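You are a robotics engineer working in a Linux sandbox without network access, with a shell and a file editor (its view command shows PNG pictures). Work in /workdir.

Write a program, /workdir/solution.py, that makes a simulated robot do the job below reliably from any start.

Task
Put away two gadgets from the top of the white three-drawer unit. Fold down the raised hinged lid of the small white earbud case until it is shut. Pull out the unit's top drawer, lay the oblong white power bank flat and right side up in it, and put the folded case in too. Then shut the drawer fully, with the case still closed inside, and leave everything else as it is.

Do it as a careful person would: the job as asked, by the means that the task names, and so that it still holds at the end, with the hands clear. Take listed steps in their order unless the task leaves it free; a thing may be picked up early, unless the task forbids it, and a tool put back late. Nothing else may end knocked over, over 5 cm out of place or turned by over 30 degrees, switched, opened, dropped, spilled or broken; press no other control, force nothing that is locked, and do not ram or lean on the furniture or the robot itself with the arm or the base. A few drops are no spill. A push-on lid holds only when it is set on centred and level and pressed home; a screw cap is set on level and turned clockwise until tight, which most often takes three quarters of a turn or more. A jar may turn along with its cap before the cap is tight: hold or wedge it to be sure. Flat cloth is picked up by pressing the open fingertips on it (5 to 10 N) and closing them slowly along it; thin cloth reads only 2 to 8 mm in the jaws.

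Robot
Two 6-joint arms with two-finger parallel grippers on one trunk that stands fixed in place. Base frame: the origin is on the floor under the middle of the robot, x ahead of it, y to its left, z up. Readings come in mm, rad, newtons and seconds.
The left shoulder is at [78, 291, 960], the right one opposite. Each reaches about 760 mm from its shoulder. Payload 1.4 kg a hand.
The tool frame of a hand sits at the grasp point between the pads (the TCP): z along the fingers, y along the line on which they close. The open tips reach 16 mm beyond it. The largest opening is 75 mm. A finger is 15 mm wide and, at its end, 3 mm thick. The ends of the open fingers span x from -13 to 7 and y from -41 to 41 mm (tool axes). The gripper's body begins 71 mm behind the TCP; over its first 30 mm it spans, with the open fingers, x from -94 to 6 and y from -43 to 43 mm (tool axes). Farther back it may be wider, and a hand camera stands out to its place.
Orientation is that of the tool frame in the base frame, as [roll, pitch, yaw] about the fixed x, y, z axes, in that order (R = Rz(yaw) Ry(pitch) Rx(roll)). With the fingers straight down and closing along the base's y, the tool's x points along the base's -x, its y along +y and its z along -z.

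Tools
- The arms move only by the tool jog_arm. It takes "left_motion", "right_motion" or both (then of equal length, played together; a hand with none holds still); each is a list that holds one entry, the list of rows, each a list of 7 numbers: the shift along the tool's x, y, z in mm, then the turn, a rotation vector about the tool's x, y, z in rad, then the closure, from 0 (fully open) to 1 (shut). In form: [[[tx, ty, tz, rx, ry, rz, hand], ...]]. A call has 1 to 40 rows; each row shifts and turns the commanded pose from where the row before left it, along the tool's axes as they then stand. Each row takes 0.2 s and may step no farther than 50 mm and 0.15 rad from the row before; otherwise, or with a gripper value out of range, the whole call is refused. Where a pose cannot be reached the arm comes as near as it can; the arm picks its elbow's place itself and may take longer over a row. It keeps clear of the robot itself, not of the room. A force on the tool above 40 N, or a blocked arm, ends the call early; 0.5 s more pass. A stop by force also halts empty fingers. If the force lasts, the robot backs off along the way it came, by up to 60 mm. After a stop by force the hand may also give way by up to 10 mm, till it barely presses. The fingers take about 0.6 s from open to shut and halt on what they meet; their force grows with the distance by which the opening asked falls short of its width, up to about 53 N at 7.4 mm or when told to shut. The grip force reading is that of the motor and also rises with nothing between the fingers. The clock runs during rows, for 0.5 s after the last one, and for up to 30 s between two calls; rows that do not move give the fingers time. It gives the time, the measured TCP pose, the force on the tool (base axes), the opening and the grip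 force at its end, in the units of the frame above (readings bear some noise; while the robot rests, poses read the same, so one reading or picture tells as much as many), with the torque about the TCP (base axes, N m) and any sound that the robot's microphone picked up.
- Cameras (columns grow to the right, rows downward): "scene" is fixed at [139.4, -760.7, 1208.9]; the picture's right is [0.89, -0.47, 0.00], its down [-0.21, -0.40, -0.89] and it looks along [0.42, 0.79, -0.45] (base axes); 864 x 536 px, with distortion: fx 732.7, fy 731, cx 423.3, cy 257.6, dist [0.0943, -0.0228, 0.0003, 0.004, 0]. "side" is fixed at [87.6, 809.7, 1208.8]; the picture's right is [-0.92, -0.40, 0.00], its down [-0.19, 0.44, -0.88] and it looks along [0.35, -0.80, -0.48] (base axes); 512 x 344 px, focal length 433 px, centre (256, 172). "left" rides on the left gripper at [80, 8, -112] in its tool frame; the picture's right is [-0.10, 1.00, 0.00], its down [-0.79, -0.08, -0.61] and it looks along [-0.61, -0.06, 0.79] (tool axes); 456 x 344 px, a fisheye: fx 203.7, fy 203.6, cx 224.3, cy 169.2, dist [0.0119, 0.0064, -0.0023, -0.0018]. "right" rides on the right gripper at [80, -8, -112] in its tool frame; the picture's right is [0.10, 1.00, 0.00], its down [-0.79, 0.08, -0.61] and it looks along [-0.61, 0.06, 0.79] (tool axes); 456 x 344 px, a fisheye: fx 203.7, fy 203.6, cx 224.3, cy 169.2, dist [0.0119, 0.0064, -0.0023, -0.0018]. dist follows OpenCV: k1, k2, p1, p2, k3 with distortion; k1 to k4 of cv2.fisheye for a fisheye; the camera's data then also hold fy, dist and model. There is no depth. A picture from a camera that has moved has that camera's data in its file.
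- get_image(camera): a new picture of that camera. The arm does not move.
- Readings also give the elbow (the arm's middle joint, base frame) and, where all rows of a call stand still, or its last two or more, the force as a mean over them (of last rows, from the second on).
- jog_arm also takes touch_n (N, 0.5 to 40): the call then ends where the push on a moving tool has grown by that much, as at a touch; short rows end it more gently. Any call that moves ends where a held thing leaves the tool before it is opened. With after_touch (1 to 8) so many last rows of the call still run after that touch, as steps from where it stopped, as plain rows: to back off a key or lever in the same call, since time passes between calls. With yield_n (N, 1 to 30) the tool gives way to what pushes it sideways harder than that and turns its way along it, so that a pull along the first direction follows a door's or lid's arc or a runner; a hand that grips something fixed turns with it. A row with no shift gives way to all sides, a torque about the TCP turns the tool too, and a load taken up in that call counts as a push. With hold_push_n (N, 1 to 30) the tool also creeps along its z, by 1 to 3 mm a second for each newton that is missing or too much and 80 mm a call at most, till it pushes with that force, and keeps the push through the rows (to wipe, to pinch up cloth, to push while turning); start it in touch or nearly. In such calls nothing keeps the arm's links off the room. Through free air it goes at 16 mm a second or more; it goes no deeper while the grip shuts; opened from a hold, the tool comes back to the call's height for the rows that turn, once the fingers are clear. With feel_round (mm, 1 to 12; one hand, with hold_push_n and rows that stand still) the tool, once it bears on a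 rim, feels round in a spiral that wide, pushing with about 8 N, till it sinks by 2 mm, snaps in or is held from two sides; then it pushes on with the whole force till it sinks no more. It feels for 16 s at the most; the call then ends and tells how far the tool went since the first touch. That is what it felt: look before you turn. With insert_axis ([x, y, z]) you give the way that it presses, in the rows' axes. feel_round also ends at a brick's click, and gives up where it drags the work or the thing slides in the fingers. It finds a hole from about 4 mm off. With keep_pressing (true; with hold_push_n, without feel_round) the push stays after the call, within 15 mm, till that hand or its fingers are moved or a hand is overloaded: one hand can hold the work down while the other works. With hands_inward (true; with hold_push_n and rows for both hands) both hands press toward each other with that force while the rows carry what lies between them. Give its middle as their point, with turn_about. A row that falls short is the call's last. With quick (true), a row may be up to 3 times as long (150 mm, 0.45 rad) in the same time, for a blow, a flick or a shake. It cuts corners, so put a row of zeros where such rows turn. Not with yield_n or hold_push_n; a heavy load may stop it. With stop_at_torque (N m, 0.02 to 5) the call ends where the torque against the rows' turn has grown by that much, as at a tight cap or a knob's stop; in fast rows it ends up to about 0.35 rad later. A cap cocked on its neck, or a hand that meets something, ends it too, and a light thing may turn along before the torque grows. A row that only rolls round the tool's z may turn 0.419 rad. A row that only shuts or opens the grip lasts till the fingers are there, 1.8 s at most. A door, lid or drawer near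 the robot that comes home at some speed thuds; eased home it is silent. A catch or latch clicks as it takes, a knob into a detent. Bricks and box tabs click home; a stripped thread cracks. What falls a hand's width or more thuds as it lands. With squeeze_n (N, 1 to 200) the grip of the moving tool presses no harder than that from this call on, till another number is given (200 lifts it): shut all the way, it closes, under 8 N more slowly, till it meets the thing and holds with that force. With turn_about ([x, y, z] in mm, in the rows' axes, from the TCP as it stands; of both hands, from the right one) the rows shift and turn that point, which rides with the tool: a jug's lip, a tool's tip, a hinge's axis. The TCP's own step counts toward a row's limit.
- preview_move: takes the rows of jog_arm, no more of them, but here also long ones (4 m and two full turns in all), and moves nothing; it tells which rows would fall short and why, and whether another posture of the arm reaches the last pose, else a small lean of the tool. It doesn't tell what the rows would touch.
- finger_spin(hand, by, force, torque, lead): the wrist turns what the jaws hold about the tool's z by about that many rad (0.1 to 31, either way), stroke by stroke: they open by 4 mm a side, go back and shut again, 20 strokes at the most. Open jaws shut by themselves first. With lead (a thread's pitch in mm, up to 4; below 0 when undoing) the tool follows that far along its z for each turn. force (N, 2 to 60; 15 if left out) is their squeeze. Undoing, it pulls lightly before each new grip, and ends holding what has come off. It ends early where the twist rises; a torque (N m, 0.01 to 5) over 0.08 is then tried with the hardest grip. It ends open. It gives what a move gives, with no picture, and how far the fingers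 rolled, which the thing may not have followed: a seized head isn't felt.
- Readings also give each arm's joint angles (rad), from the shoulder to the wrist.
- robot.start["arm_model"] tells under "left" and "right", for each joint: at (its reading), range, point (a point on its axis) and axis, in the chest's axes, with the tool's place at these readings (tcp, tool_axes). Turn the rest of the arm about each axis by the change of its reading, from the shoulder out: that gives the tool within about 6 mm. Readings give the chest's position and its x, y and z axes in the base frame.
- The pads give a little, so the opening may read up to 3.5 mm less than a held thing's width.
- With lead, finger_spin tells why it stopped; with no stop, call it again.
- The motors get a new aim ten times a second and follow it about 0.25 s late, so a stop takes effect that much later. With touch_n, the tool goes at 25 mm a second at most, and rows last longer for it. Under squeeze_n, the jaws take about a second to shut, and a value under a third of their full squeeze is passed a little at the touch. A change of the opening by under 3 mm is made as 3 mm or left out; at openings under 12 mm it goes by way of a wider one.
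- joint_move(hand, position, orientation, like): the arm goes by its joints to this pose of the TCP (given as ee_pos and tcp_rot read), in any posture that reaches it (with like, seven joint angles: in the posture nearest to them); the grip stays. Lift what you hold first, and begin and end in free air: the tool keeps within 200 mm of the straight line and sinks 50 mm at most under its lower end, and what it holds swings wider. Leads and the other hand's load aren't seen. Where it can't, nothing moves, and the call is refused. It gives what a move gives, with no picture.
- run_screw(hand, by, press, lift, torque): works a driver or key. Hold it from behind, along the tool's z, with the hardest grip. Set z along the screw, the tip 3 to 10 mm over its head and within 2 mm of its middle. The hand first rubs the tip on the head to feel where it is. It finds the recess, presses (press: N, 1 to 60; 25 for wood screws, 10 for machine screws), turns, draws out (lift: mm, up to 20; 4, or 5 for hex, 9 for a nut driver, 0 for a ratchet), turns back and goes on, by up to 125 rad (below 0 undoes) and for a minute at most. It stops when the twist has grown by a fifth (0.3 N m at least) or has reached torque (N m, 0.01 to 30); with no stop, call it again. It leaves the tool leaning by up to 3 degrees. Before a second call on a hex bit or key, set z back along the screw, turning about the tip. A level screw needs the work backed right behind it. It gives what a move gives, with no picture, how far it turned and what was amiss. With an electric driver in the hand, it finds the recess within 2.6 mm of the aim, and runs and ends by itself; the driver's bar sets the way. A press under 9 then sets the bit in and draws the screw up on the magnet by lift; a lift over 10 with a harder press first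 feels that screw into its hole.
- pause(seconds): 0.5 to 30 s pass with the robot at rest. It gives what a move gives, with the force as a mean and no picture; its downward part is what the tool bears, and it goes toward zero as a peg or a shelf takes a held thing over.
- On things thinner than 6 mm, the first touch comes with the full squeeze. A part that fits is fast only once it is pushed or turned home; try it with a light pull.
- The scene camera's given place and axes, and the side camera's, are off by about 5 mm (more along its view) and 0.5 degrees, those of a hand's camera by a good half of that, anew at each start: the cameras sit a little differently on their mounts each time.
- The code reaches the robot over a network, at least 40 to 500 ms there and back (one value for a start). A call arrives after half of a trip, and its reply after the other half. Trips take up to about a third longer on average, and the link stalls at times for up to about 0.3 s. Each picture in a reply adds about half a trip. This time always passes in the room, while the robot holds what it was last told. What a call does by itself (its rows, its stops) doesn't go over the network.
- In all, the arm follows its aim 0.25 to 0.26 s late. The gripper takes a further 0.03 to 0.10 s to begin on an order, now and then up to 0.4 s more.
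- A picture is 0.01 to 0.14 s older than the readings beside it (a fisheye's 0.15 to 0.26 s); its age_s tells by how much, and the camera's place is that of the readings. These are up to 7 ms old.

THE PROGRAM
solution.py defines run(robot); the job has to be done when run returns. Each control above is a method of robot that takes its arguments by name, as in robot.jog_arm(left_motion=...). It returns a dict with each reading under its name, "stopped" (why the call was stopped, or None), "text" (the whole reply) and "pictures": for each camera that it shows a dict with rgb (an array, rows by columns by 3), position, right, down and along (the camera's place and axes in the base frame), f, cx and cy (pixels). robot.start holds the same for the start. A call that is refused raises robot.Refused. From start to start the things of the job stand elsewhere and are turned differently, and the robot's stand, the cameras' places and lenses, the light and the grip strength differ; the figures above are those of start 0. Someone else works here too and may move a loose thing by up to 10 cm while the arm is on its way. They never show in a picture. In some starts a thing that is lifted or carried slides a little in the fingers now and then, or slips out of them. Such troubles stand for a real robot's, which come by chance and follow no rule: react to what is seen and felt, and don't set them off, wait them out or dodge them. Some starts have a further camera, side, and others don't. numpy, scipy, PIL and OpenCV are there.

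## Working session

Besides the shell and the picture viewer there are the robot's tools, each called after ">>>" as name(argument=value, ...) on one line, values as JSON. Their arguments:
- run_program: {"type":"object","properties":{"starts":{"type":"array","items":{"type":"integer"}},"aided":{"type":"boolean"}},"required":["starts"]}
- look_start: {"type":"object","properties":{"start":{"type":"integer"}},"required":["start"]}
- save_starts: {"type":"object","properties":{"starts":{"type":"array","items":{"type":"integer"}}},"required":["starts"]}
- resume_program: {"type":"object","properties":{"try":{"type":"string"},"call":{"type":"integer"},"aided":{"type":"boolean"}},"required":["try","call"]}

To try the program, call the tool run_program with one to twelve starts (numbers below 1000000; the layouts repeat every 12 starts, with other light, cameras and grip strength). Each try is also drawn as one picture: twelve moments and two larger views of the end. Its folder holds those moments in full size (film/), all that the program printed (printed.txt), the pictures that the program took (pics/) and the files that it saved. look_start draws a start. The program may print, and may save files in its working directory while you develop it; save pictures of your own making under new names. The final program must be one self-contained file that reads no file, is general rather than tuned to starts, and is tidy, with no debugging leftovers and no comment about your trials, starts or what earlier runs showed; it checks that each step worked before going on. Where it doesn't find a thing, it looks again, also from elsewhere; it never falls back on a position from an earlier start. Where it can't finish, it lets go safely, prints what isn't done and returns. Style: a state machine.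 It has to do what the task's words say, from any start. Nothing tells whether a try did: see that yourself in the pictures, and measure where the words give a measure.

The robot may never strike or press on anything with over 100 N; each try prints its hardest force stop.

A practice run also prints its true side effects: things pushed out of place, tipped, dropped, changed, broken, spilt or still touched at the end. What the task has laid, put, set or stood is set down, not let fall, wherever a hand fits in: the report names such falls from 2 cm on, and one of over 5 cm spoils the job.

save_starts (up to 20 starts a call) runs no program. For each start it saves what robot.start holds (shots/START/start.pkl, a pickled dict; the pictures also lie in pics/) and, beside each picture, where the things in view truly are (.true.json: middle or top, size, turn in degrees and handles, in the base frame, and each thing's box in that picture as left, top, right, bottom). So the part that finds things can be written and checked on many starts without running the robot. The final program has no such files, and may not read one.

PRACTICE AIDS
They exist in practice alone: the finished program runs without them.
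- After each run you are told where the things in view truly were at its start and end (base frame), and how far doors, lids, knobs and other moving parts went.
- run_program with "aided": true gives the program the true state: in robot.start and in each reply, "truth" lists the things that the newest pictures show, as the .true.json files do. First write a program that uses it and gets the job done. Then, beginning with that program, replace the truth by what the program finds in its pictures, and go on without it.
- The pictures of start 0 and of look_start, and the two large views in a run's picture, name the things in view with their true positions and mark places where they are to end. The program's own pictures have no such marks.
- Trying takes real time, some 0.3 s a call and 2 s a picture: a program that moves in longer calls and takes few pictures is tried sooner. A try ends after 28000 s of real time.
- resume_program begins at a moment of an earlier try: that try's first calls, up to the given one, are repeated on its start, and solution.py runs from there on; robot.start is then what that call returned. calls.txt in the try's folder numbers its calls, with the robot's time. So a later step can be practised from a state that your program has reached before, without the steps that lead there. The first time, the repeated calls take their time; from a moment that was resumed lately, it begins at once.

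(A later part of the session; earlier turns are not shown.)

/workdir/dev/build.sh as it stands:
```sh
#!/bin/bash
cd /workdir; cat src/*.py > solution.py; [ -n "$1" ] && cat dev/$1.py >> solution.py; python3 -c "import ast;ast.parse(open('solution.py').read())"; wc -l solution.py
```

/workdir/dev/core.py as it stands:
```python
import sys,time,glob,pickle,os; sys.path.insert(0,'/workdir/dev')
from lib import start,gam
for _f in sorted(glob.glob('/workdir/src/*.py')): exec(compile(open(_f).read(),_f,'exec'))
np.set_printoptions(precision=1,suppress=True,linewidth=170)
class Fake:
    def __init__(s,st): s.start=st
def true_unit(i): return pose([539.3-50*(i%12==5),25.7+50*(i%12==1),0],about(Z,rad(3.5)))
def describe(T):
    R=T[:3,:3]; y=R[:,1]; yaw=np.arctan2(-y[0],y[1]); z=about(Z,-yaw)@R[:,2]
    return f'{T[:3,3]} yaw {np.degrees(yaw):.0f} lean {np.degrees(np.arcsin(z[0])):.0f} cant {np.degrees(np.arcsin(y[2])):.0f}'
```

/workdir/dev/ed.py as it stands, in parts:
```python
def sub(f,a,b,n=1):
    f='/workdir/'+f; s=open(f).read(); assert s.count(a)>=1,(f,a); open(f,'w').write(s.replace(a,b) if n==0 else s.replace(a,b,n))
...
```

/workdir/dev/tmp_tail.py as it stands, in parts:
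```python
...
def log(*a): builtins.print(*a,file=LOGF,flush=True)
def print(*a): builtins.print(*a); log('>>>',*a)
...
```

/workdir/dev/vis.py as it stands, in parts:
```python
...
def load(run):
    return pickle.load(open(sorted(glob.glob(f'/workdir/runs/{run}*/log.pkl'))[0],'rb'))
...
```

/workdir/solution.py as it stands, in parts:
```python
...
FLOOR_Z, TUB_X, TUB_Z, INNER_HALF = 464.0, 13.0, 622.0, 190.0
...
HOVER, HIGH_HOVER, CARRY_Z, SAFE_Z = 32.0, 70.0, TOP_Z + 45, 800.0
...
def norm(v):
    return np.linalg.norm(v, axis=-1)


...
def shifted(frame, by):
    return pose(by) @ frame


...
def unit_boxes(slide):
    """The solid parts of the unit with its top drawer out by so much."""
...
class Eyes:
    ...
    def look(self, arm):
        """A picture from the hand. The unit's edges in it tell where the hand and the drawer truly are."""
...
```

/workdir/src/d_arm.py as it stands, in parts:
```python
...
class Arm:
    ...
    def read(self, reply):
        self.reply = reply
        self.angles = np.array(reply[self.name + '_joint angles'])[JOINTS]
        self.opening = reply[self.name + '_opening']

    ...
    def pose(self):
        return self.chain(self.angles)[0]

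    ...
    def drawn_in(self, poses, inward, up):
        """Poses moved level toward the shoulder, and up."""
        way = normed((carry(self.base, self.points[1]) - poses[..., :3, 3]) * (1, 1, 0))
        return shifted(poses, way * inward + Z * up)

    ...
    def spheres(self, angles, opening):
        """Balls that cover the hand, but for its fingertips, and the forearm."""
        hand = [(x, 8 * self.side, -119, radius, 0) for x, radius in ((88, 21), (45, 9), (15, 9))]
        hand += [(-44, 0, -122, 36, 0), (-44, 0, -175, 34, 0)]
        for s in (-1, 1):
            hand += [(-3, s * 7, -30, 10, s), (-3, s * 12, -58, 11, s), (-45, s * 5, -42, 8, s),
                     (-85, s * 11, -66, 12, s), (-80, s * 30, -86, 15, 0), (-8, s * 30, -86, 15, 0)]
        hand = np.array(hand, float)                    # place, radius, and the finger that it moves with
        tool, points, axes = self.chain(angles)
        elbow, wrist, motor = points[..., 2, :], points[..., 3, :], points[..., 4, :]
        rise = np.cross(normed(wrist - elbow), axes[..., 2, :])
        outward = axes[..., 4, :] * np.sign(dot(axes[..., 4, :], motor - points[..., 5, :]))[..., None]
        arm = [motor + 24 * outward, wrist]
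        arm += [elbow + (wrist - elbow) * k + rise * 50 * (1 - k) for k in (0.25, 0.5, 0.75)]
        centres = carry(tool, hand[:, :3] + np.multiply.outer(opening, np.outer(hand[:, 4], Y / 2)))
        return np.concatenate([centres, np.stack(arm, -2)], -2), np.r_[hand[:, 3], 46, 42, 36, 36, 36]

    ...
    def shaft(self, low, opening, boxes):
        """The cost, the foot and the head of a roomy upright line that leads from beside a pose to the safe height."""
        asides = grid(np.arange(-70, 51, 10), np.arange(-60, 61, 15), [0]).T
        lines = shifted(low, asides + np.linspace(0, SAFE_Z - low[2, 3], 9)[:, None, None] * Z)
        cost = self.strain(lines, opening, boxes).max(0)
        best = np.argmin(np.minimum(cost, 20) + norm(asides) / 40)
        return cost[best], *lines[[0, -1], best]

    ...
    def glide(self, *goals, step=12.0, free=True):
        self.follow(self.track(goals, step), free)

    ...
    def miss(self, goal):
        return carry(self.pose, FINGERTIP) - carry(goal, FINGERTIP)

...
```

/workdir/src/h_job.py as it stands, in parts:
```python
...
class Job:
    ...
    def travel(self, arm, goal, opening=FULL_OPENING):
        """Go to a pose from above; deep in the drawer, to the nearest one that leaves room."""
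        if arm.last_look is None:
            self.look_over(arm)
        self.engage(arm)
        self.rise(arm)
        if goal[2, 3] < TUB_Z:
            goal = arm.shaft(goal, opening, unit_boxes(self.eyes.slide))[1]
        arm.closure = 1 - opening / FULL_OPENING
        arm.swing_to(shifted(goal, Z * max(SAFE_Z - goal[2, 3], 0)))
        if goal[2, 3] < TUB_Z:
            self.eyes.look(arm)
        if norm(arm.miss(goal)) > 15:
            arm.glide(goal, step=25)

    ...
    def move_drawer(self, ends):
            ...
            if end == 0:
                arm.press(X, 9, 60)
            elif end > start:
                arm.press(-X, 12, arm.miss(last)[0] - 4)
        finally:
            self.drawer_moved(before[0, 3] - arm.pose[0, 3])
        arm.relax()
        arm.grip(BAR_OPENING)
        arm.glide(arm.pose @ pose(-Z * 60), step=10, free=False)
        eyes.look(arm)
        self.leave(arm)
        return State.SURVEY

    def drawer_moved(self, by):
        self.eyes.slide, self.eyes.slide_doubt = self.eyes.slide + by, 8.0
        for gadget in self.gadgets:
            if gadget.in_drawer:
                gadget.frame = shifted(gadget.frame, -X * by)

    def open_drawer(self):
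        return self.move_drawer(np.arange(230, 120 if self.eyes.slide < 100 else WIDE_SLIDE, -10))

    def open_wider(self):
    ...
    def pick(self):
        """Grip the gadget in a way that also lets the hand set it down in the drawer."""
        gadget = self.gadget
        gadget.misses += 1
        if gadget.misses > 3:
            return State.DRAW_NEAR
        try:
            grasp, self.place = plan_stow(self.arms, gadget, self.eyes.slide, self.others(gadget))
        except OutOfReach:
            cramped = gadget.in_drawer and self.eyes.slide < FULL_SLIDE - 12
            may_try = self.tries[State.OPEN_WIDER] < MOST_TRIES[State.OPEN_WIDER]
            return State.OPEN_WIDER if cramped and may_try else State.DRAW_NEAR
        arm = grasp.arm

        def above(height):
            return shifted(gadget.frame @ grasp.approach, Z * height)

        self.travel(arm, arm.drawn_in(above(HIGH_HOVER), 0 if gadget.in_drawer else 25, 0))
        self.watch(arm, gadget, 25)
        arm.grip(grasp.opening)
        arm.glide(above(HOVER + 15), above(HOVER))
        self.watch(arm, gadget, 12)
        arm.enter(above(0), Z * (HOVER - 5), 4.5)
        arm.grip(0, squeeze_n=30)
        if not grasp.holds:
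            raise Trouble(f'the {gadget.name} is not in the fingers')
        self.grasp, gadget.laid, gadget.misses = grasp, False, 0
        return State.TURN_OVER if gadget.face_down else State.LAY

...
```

View /tmp/ov.png

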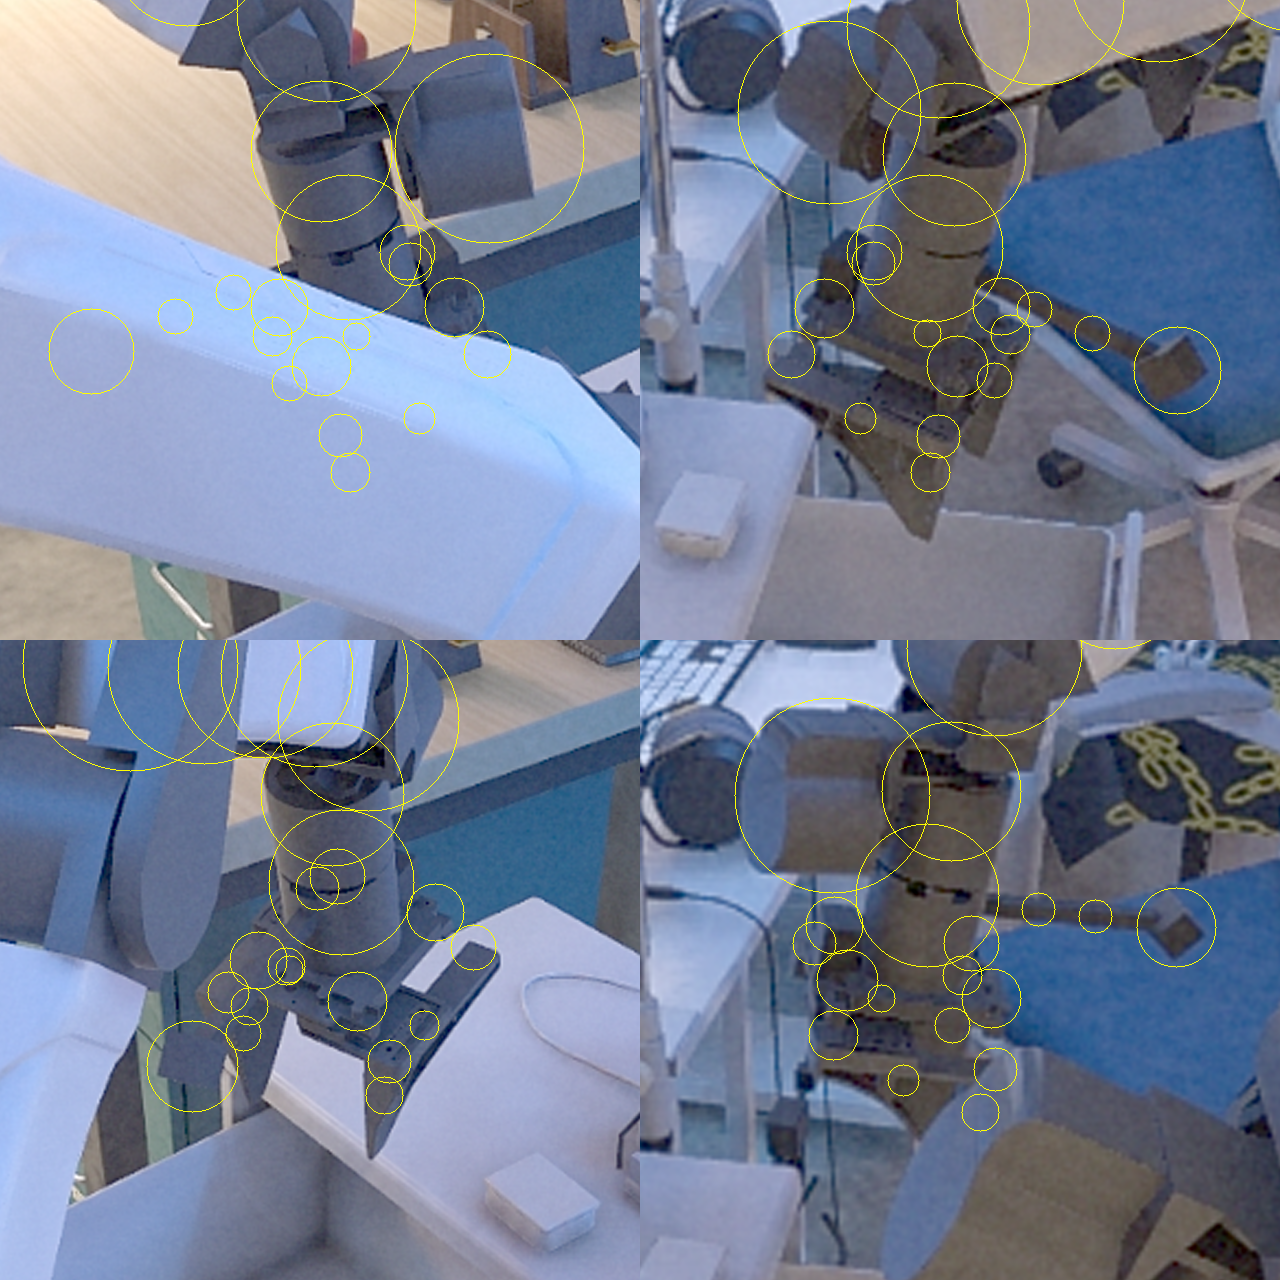

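```bash
cd /workdir; cp -r src /tmp/src_v55; cat dev/t_nom.py; cat dev/ed.py; python3 dev/t_nom.py > /tmp/nom_old.txt 2>&1; cat /tmp/nom_old.txt | cut -c1-250 | head -30
python3 - <<'EOF'
import pickle,glob,numpy as np
for d in sorted(glob.glob('/workdir/runs/0[45]*_start*/log.pkl')):
    L=pickle.load(open(d,'rb')); U=L['U']
    if U is None: continue
    idx=[i for i,(n,k,r) in enumerate(L['log']) if k.get('squeeze_n')==12]
    if not idx: continue
    i=idx[-1]; side='left' if 'left_motion' in L['log'][i][1] else 'right'
    rows=[]
    for n,k,r in L['log'][i+1:i+24]:
        if n!='jog_arm': 
            if n=='pause': break
            continue
        now=[o.get('now') for o in r.get('truth',[]) if o['name']=='white unit top drawer' and 'now' in o]
        rows.append(f"{(np.linalg.inv(U)@np.r_[r[side+'_ee_pos'],1])[0]:.1f}/{r[side+'_opening']:.0f}/{r[side+'_force'][0]:.0f}/{now[0] if now else ''}")
    fin=[o['now'] for n,k,r in L['log'][-12:] for o in r.get('truth',[]) if o['name']=='white unit top drawer' and 'now' in o][-1:]
    print(d[14:-8],side,*rows[-6:],fin)
EOF
```

```text
exec(open('/workdir/dev/core.py').read())
st=start(0); arms=[Arm(Fake(st),n) for n in ('left','right')]
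for lay,slide in ((0,198),(0,204),(0,215),(1,215),(5,227)):
    for a in arms: a.base=inverse(true_unit(lay))
    case=Gadget('case',CASE,pose((47,-68,700),about(Z,rad(-3.5)))); bank=Gadget('bank',BANK,pose((64,50.5,700),about(Z,rad(-3.5))))
    for g,o in ((bank,case),(case,bank)):
        gr,f=plan_stow(arms,g,slide,[o.box]); print(lay,slide,g.name,gr.arm.name,describe(f@gr.hold)); g.frame=f
def sub(f,a,b,n=1):
    f='/workdir/'+f; s=open(f).read(); assert s.count(a)>=1,(f,a); open(f,'w').write(s.replace(a,b) if n==0 else s.replace(a,b,n))
def block(f,a,b,new):
    f='/workdir/'+f; s=open(f).read(); i=s.index(a); j=s.index(b,i+1) if b else len(s); open(f,'w').write(s[:i]+new+s[j:])
0 198 bank left [-88.2 -95.7 481.1] yaw -75 lean 45 cant 0
0 198 case right [-88.   36.3 481.8] yaw 75 lean 40 cant 0
0 204 bank left [-91.  -96.3 481.8] yaw -75 lean 40 cant 0
0 204 case right [-91.   36.3 481.8] yaw 75 lean 40 cant 0
0 215 bank left [-108.5  -96.3  481.8] yaw -75 lean 40 cant 0
0 215 case right [-108.3   17.   482.4] yaw 75 lean 35 cant 0
1 215 bank left [ -96.5 -116.3  481.8] yaw -75 lean 40 cant 0
1 215 case left [-108.3    3.   482.4] yaw -75 lean 35 cant 0
5 227 bank left [-125.5  -97.8  482.9] yaw -90 lean 30 cant 0
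5 227 case right [-113.8   18.8  483.2] yaw 75 lean 25 cant 0
040_start11 left -32.9/9/-10/ -32.7/9/-10/-0.0 -33.7/9/4/0.0 -33.9/24/3/-0.0 -52.1/24/6/-0.0 -56.2/75/2/-0.0 [-0.0]
041_start50 left -28.9/9/-11/-0.0 -28.7/9/-11/-0.0 -29.8/9/4/-0.0 -29.9/24/2/-0.0 -52.2/24/3/-0.0 -53.0/75/-0/-0.0 [-0.0]
044_start1 left -34.5/9/-10/-0.0 -34.5/9/-10/-0.0 -35.3/9/4/-0.0 -37.4/24/3/-0.0 -54.8/24/4/0.4 -58.2/75/3/-0.0 [-0.0]
044_start10 left -35.8/9/-9/-0.0 -35.7/9/-10/-0.0 -36.4/9/3/-0.0 -36.5/24/3/-0.0 -54.8/24/4/-0.0 -59.7/75/4/-0.0 [-0.0]
044_start12 left -26.2/9/-10/-0.0 -25.8/9/-12/-0.0 -27.3/9/4/-0.0 -27.4/24/0/-0.0 -49.7/24/4/-0.0 -51.5/75/4/-0.0 [-0.0]
044_start20 left -32.4/10/-9/-0.0 -32.3/10/-9/-0.0 -33.5/9/-8/0.0 -35.5/24/-2/-0.0 -46.4/24/5/-0.0 -53.8/74/0/-0.0 [-0.0]
044_start29 left -32.4/9/-8/-0.0 -32.2/9/-9/-0.0 -33.1/9/-8/-0.0 -34.5/24/-0/-0.0 -50.4/24/4/-0.0 -54.7/75/1/-0.0 [-0.0]
044_start8 left -32.4/9/-10/-0.0 -32.3/9/-10/-0.0 -33.2/9/10/0.0 -34.1/24/-3/-0.0 -49.1/24/8/-0.0 -54.5/75/0/-0.0 [-0.0]
047_start8680 left -33.3/9/-10/-0.0 -33.0/9/-13/-0.0 -34.1/9/-4/-0.0 -33.9/24/-3/-0.0 -50.7/24/4/-0.0 -55.0/75/-0/-0.0 [-0.0]
048_start13 left -35.0/10/-11/-0.0 -34.9/10/-12/-0.0 -35.2/10/2/0.0 -35.4/24/-1/-0.0 -52.6/24/-0/-0.0 -57.2/75/3/-0.0 [-0.0]
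048_start17 left -31.9/9/-8/-0.0 -31.9/9/-10/-0.0 -32.9/9/4/0.0 -35.8/24/-1/-0.0 -52.6/24/1/-0.0 -55.2/75/-0/-0.0 [-0.0]
048_start2 left -28.4/9/-9/-0.0 -28.2/9/-13/-0.0 -30.5/9/1/0.0 -30.8/24/-3/-0.0 -49.0/24/4/-0.0 -52.6/75/-2/-0.0 [-0.0]
048_start3 left -233.9/12/6/226.0 -238.4/12/5/230.2 -236.7/12/3/230.3 -238.0/24/-0/229.1 -239.4/24/3/229.1 -239.1/75/0/229.1 [232.7]
048_start6 left -29.1/10/-9/-0.0 -28.8/10/-10/-0.0 -30.4/9/-0/0.0 -30.1/24/-1/0.0 -45.7/24/4/0.0 -51.5/75/4/-0.0 [-0.0]
048_start7 left -26.9/9/-10/-0.0 -26.7/9/-10/-0.0 -28.5/9/-8/-0.0 -28.6/24/0/-0.0 -44.1/24/4/-0.0 -50.9/75/3/-0.0 [-0.0]
049_start13 left -34.6/10/-9/-0.0 -34.5/10/-10/-0.0 -35.4/10/1/0.0 -35.9/24/-3/-0.0 -55.5/24/-0/1.2 -57.4/75/3/-0.0 [-0.0]
049_start29 left -33.1/10/-9/-0.0 -32.9/10/-9/-0.0 -33.9/10/6/0.0 -34.3/23/-4/-0.0 -51.0/23/3/-0.0 -56.0/75/-2/-0.0 [-0.0]
049_start3 left -30.6/9/-10/-0.0 -30.6/9/-11/-0.0 -31.8/9/3/0.0 -32.0/24/-3/-0.0 -47.6/24/6/-0.0 -52.7/75/-0/-0.0 [-0.0]
049_start8 left -32.1/9/-10/-0.0 -32.0/9/-10/-0.0 -33.6/9/-10/-0.0 -34.3/24/0/-0.0 -49.4/24/4/-0.0 -54.3/75/0/-0.0 [-0.0]
049_start9 left -23.2/9/-10/-0.0 -22.9/9/-10/-0.0 -24.5/9/-8/0.0 -24.4/24/-2/-0.0 -38.1/24/5/-0.0 -46.3/75/4/-0.0 [-0.0]
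050_start2 left -27.0/9/-10/-0.0 -27.0/9/-10/-0.0 -28.5/9/7/0.0 -28.7/24/1/0.0 -52.6/24/6/0.7 -53.0/75/-0/0.3 [0.3]
050_start3 left -30.9/9/-12/-0.0 -30.8/9/-11/-0.0 -31.7/9/6/-0.0 -32.2/24/-3/-0.0 -48.2/24/4/-0.0 -53.1/75/-1/-0.0 [-0.0]
050_start7 left -26.8/9/-9/-0.0 -26.6/9/-10/-0.0 -28.1/9/3/-0.0 -29.2/24/1/-0.0 -44.0/24/5/-0.0 -50.6/75/0/-0.0 [-0.0]
053_start82 left -35.1/9/-10/-0.0 -34.6/9/-10/-0.0 -35.8/9/5/-0.0 -37.1/24/2/-0.0 -55.0/24/5/0.6 -58.7/75/4/-0.0 [-0.0]
055_start10 right -27.6/10/-9/-0.0 -27.3/10/-11/-0.0 -27.0/10/-11/-0.0 -28.9/10/1/0.0 -30.5/23/-1/-0.0 -46.1/24/4/1.6 [1.6]
055_start4 left -31.7/9/-11/-0.0 -31.6/9/-11/-0.0 -31.0/9/-2/-0.0 -32.8/9/-2/0.0 -33.6/24/3/-0.0 -49.2/24/6/-0.0 [-0.0]
055_start6 left -29.1/9/-8/-0.0 -28.9/9/-10/-0.0 -28.8/9/-11/-0.0 -30.1/9/-1/0.0 -30.4/24/-1/-0.0 -47.7/24/5/-0.0 [-0.0]
055_start9 left -23.6/9/-8/-0.0 -23.1/9/-9/-0.0 -22.7/10/-12/-0.0 -23.9/9/-4/0.0 -24.4/24/-2/-0.0 -34.8/24/4/-0.0 [-0.0]
```

```bash
cd /workdir; python3 - <<'EOF'
exec(open('dev/ed.py').read())
sub('src/d_arm.py','(-85, s * 11, -66, 12, s)','(-86, s * 17, -64, 12, s)')
sub('src/h_job.py',"""        self.travel(arm, arm.drawn_in(above(HIGH_HOVER), 0 if gadget.in_drawer else 25, 0))
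""","""        if gadget.in_drawer:
            self.travel(arm, above(HIGH_HOVER), 0)
            arm.glide(above(HIGH_HOVER))
        else:
            self.travel(arm, arm.drawn_in(above(HIGH_HOVER), 25, 0))
""")
sub('src/h_job.py',"""        arm.glide(arm.pose @ pose(-Z * 60), step=10, free=False)
""","""        aside = shifted(arm.pose, X * 3)    # so that the inner finger does not draw the drawer along
        arm.glide(aside @ pose(-Z * 8), aside @ pose(-Z * 60), step=10, free=False)
""")
sub('src/h_job.py',"""        if goal[2, 3] < TUB_Z:
            goal = arm.shaft(goal, opening, unit_boxes(self.eyes.slide))[1]
""","""        deep = goal[2, 3] < TUB_Z
        if deep:
            goal = arm.shaft(goal, opening, unit_boxes(self.eyes.slide))[1]
""")
sub('src/h_job.py',"""        if goal[2, 3] < TUB_Z:
            self.eyes.look(arm)
        if norm(arm.miss(goal)) > 15:
            arm.glide(goal, step=25)
""","""        if deep:
            self.eyes.look(arm)
        if norm(arm.miss(goal)) > 15:
            arm.glide(goal, step=15 if deep else 25)
""")
EOF
cat dev/core.py | head -20; dev/build.sh; python3 dev/t_nom.py; awk 'length>120' solution.py; time python3 dev/t_walls.py 2>&1 | tail -25 | cut -c1-200
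```

```text
import sys,time,glob,pickle,os; sys.path.insert(0,'/workdir/dev')
from lib import start,gam
for _f in sorted(glob.glob('/workdir/src/*.py')): exec(compile(open(_f).read(),_f,'exec'))
np.set_printoptions(precision=1,suppress=True,linewidth=170)
class Fake:
    def __init__(s,st): s.start=st
def true_unit(i): return pose([539.3-50*(i%12==5),25.7+50*(i%12==1),0],about(Z,rad(3.5)))
def describe(T):
    R=T[:3,:3]; y=R[:,1]; yaw=np.arctan2(-y[0],y[1]); z=about(Z,-yaw)@R[:,2]
    return f'{T[:3,3]} yaw {np.degrees(yaw):.0f} lean {np.degrees(np.arcsin(z[0])):.0f} cant {np.degrees(np.arcsin(y[2])):.0f}'
1617 solution.py
0 198 bank left [-88.2 -95.7 481.1] yaw -75 lean 45 cant 0
0 198 case right [-99.8  37.  482.4] yaw 75 lean 35 cant 0
0 204 bank left [-103.   -96.3  481.8] yaw -75 lean 40 cant 0
0 204 case right [-102.8   17.   482.4] yaw 75 lean 35 cant 0
0 215 bank left [-108.5  -96.3  481.8] yaw -75 lean 40 cant 0
0 215 case right [-108.3   17.   482.4] yaw 75 lean 35 cant 0
1 215 bank left [-108.5  -96.3  481.8] yaw -75 lean 40 cant 0
1 215 case right [-108.5   16.3  481.8] yaw 75 lean 40 cant 0
5 227 bank left [-113.5  -97.8  482.9] yaw -90 lean 30 cant 0
5 227 case right [-113.8   18.8  483.2] yaw 75 lean 25 cant 0
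Traceback (most recent call last):
  File "/workdir/dev/t_walls.py", line 8, in <module>
    part=int(sys.argv[1]); pick=eval(sys.argv[2]) if len(sys.argv)>2 else range(len(S))
             ~~~~~~~~^^^
IndexError: list index out of range
real	0m0.428s
user	0m0.566s
sys	0m0.041s
```

```bash
cd /workdir; cat dev/t_walls.py; nproc; ls dev | tr '\n' ' '; cat dev/inj_drop4.py
```

```text
exec(open('/workdir/dev/core.py').read())
if os.environ.get('OLD'): exec(open('/tmp/src_v50/f_plan.py').read())
st=start(0); arms=[Arm(Fake(st),n) for n in ('left','right')]
for a in arms: a.base=inverse(true_unit(int(os.environ.get('LAY',0))))
slide=229; wall=TUB_X-slide
case=Gadget('case',CASE,pose((47,-70,700)))
S=[('f',y,0) for y in (-140,-110,-75,-30,20,75,110,140)]+[('f',y,a) for y,a in ((-120,40),(-60,-40),(0,90),(60,40),(120,-40),(-130,90))]+[(s,x,90) for s in 'rl' for x in (-160,-110,-60)]
part=int(sys.argv[1]); pick=eval(sys.argv[2]) if len(sys.argv)>2 else range(len(S))
for i in list(pick)[part::2]:
    w,u,yaw=S[i]
    g=Gadget('g',BANK,pose((0,0,464),about(Z,rad(yaw))),fallen=True,face_down=bool(i%2==0))
    ext=carry(g.frame,g.corners).max(0)+2
    g.frame[:2,3]={'f':(wall+ext[0],u),'r':(u,-INNER_HALF+ext[1]),'l':(u,INNER_HALF-ext[1])}[w]
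    others=[case.box]; t=time.time()
    try: gr,f=plan_stow(arms,g,slide,others); r='stow '+gr.arm.name+describe(g.frame@gr.approach)
    except OutOfReach:
        try: d=plan_shift(arms,g,slide,others); r=f'drag {d.arm.name} {d.way} {describe(g.frame@d.hook)} -> {describe(g.frame@d.last)[-24:] if hasattr(d,"last") else ""} on {carry(d.hook,FINGERTIP)}'
        except OutOfReach: r='none'
    print(i,w,u,yaw,'down'*g.face_down,r,round(time.time()-t),flush=True)
2
aided_tail.py ba.py build.sh core.py crops.py ed.py edges.py ex1.py ex2.py exbase.py exbase2.py exvis.py fing.py handerr.pkl inj_drop.py inj_drop2.py inj_drop3.py inj_drop4.py inj_fallen.py inj_glance.py inj_pivot.py inj_scramble.py inj_turn.py kin.py lastlook.py lib.py over.py p.pkl sheet.py t1.py t2.py t3.py t4.py t5.py t6.py t_53.py t_78.py t_back.py t_corner.py t_cover.py t_cover2.py t_cover3.py t_cover4.py t_cover5.py t_cover6.py t_dbg.py t_drags.py t_e6.py t_edge.py t_edge2.py t_edge3.py t_edge4.py t_edge5.py t_edgeon.py t_find.py t_fixed.py t_fs.py t_glance.py t_hand.py t_lag.py t_lay.py t_layout.py t_log.py t_look.py t_mic.py t_mic2.py t_mic3.py t_nom.py t_one.py t_one2.py t_open.py t_ov52.py t_park.py t_plan.py t_plan2.py t_post.py t_reach.py t_reach2.py t_replay82.py t_replay82b.py t_shape.py t_show.py t_show2.py t_show3.py t_show4.py t_stop55.py t_survey.py t_sweep.py t_tumb.py t_turn.py t_unit.py t_walls.py t_watch.py t_watch2.py t_x.py tail.py test_core.py tmp_tail.py vis.py 
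def inject(job):
    rng=np.random.default_rng(11+int(1000*sum(map(abs,job.robot.start['left_ee_pos']+job.robot.start['right_ee_pos']))))
    old=Job.check_hold; count=Counter()
    def new(self):
        count[self.gadget.name]+=1
        old(self)
        if count[self.gadget.name]==1 and not self.gadget.in_drawer and self.gadget is self.bank:
            a=self.grasp.arm; s=self.eyes.slide
            for _ in range(30):
                kind=rng.choice([0,1,1])
                x,y=[(rng.uniform(-s+50,-40),rng.choice([-150,150])),(-s+42,rng.uniform(-110,110)),(-32,rng.uniform(-130,130))][kind]
                F=self.place.copy(); F[:3,3]=x,y,CARRY_Z; goal=F@self.grasp.hold
                if np.isfinite(a.strain(between(a.pose,goal,[0.3,0.6,1]),60,unit_boxes(s)).max()): break
            a.glide(goal,step=15)
            log('INJECT drop',self.gadget.name,(a.pose@inverse(self.grasp.hold))[:3,3]); a.grip(self.grasp.width+4); a.rest(); a.grip(0)
    Job.check_hold=new
```

```bash
cd /workdir; export OMP_NUM_THREADS=1 OPENBLAS_NUM_THREADS=1; (timeout 500 python3 dev/t_walls.py 0 > /tmp/w0.txt &  timeout 500 python3 dev/t_walls.py 1 > /tmp/w1.txt; wait); cat /tmp/w0.txt /tmp/w1.txt | sort -n | cut -c1-150; cat dev/t_cover6.py
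```

```text
0 f -140 0 down none 92
1 f -110 0  drag right [ 62. 110.   0.] [-190.2  -85.6  487. ] yaw -75 lean -0 cant -20 ->  ] yaw -75 lean 0 cant 0 on [ 0.  26.9  8. ] 6
2 f -75 0 down drag right [62.  0.  0.] [-190.   -77.4  487. ] yaw -75 lean -0 cant -20 ->  ] yaw -75 lean 0 cant 0 on [ 0.2 -0.   8. ] 5
3 f -30 0  drag left [62.  5.  0.] [-200.1  -25.5  486.4] yaw -90 lean 30 cant -25 -> yaw -90 lean 30 cant -12 on [-10.3  -0.    8. ] 6
4 f 20 0 down drag left [62.  5.  0.] [-199.2   21.7  486.9] yaw -90 lean 20 cant -25 ->  ] yaw -90 lean 0 cant 0 on [-9.7 -0.   8. ] 5
5 f 75 0  drag left [62.  0.  0.] [-199.6   77.1  486.5] yaw 75 lean 0 cant 25 -> . ] yaw 75 lean 0 cant 0 on [-10.7   0.    8. ] 6
6 f 110 0 down drag left [  62. -110.    0.] [-190.2   85.6  487. ] yaw 75 lean -0 cant 20 -> . ] yaw 75 lean 0 cant 0 on [  0.  -26.9   8. ] 5
7 f 140 0  drag left [  62. -140.    0.] [-179.7  109.4  486.9] yaw 75 lean 20 cant 25 -> . ] yaw 75 lean 0 cant 0 on [ 10.5 -27.2   8. ] 38
8 f -120 40 down drag left [78.8 95.   0. ] [-168.9 -113.2  487.3] yaw -75 lean 30 cant -15 -> ] yaw -75 lean 30 cant 0 on [2.1 0.  8. ] 10
9 f -60 -40  stow left[-161.4  -42.5  479.8] yaw 62 lean -25 cant 0 1
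10 f 0 90 down drag left [97.  0.  0.] [-199.2    4.5  485.7] yaw -90 lean 30 cant -30 -> ] yaw -90 lean 30 cant 0 on [-0.  35.6  8. ] 14
11 f 60 40  stow right[-162.6   42.8  480.7] yaw -68 lean -20 cant 0 1
12 f 120 -40 down drag left [ 58.8 -70.    0. ] [-173.9  113.6  485.7] yaw -75 lean -20 cant 0 ->  ] yaw -75 lean 0 cant 0 on [-3.9  0.   8. ] 21
13 f -130 90  drag left [ 57. 130.   0.] [-170.3 -145.7  485.3] yaw -90 lean 50 cant -5 ->  yaw -90 lean 50 cant -5 on [-25.4   0.    8. ] 16
14 r -160 90 down none 97
15 r -110 90  drag right [ -4.5 145.5   0. ] [-113.2 -168.5  484.8] yaw 135 lean -20 cant 20 ->  ] yaw 135 lean 0 cant 0 on [-7.8  0.   8. ] 14
16 r -60 90 down drag right [-14.5 120.5   0. ] [ -89.5 -164.   485.2] yaw 135 lean -20 cant 15 ->  ] yaw 135 lean 0 cant 0 on [-2.6 25.5  8. ] 61
17 l -160 90  none 94
18 l -110 90 down drag left [  15.5 -120.5    0. ] [-112.4  172.9  484.4] yaw -135 lean -20 cant -25 -> ] yaw -135 lean 0 cant 0 on [13.  0.  8.] 31
19 l -60 90  drag left [ -14.5 -195.5    0. ] [-90.6 172.2 484.4] yaw -150 lean -20 cant -25 -> ] yaw -150 lean 0 cant 0 on [11.3 25.5  8. ] 76
exec(open('/workdir/dev/core.py').read())
st=start(0); arms=[Arm(Fake(st),n) for n in ('left','right')]
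case=Gadget('case',CASE,pose((47,-70,700))); bank=Gadget('bank',BANK,pose((-100,-96,464),about(Z,rad(15))))
NONES=[('B',-156,-99,14),('B',-167,-9,14),('B',-33.3+-4,-153.4,37.5),('B',-150.2,-148.2,130),('C',-158.2,-95.2,34),('C',24.1,43.7,19),('C',22.5,-57.9,143),('B',-57.4,-151.1,75),('B',-148.1,-169.5,93),('C',8.1,31.4,42),('C',-156.6,85.2,144),('C',-160.9,59.3,171),('B',4,-75.1,80),('B',9.6,-58.6,159)]
if sys.argv[1]=='stroke':
    for lay in (0,1,5):
        for a in arms: a.base=inverse(true_unit(lay))
        for end in (240,235,230,220):
            try: a,f,l,e=plan_stroke(arms,206,[end]); print(lay,end,a.name,describe(l))
            except OutOfReach: print(lay,end,'no')
for a in arms: a.base=inverse(true_unit(0))
if sys.argv[1]=='room':
  for kind,x,y,yaw in NONES:
    line=f'{kind} {x:.0f} {y:.0f} {yaw:.0f}:'
    for slide in (208,235):
        g=Gadget('g',BANK if kind=='B' else CASE,pose((x+208-slide,y,464),about(Z,rad(yaw)))); boxes=unit_boxes(slide)
        # closed fingertips on its top, in any orientation
        yw,lean,cant=grid(rad(np.arange(-165,181,15)),rad(np.arange(-40,61,10)),rad(np.arange(-40,41,10)))
        best=(-99,)
        for arm in arms:
            for al in (-0.3,0,0.3):
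                P=tip_poses(np.tile(carry(g.frame,[0,al*g.size[1],g.size[2]]),(len(yw),1)),hand_axes(yw,lean,cant))
                ang,room=arm.solve(P); c=np.where(room>0.04,arm.clearance(ang,0,boxes),-99); k=c.argmax()
                best=max(best,(round(c[k]),int((c>6).sum()),arm.name[0],al,*np.degrees([yw[k],lean[k],cant[k]]).round().astype(int).tolist(),round(float(room[k]),2)))
        line+=f'  {slide} {best}'
    print(line,flush=True)
if sys.argv[1]=='plan':
  for kind,x,y,yaw in NONES[int(sys.argv[2])::2]:
    slide=int(sys.argv[3]); t=time.time()
    g=Gadget('g',BANK if kind=='B' else CASE,pose((x+208-slide,y,464),about(Z,rad(yaw))),fallen=True)
    others=[case.box] if kind=='B' else [shifted_box for shifted_box in [replace(bank,frame=shifted(bank.frame,X*(208-slide))).box]]
    try: gr,f=plan_stow(arms,g,slide,others); r='stow '+gr.arm.name+describe(g.frame@gr.approach)
    except OutOfReach:
        try: d=plan_shift(arms,g,slide,others); r=f'drag {d.arm.name} {d.way} {describe(g.frame@d.hook)} on {carry(d.hook,FINGERTIP)}'
        except OutOfReach: r='none'
    print(kind,x,y,yaw,r,round(time.time()-t),flush=True)
```

```bash
cd /workdir; dev/build.sh; grep -c "HARNESS\|inject" solution.py; awk 'length>120' solution.py; cp solution.py /tmp/solution_v56.py; rm -rf /tmp/src_v56; cp -r src /tmp/src_v56
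```

```text
1617 solution.py
0
```

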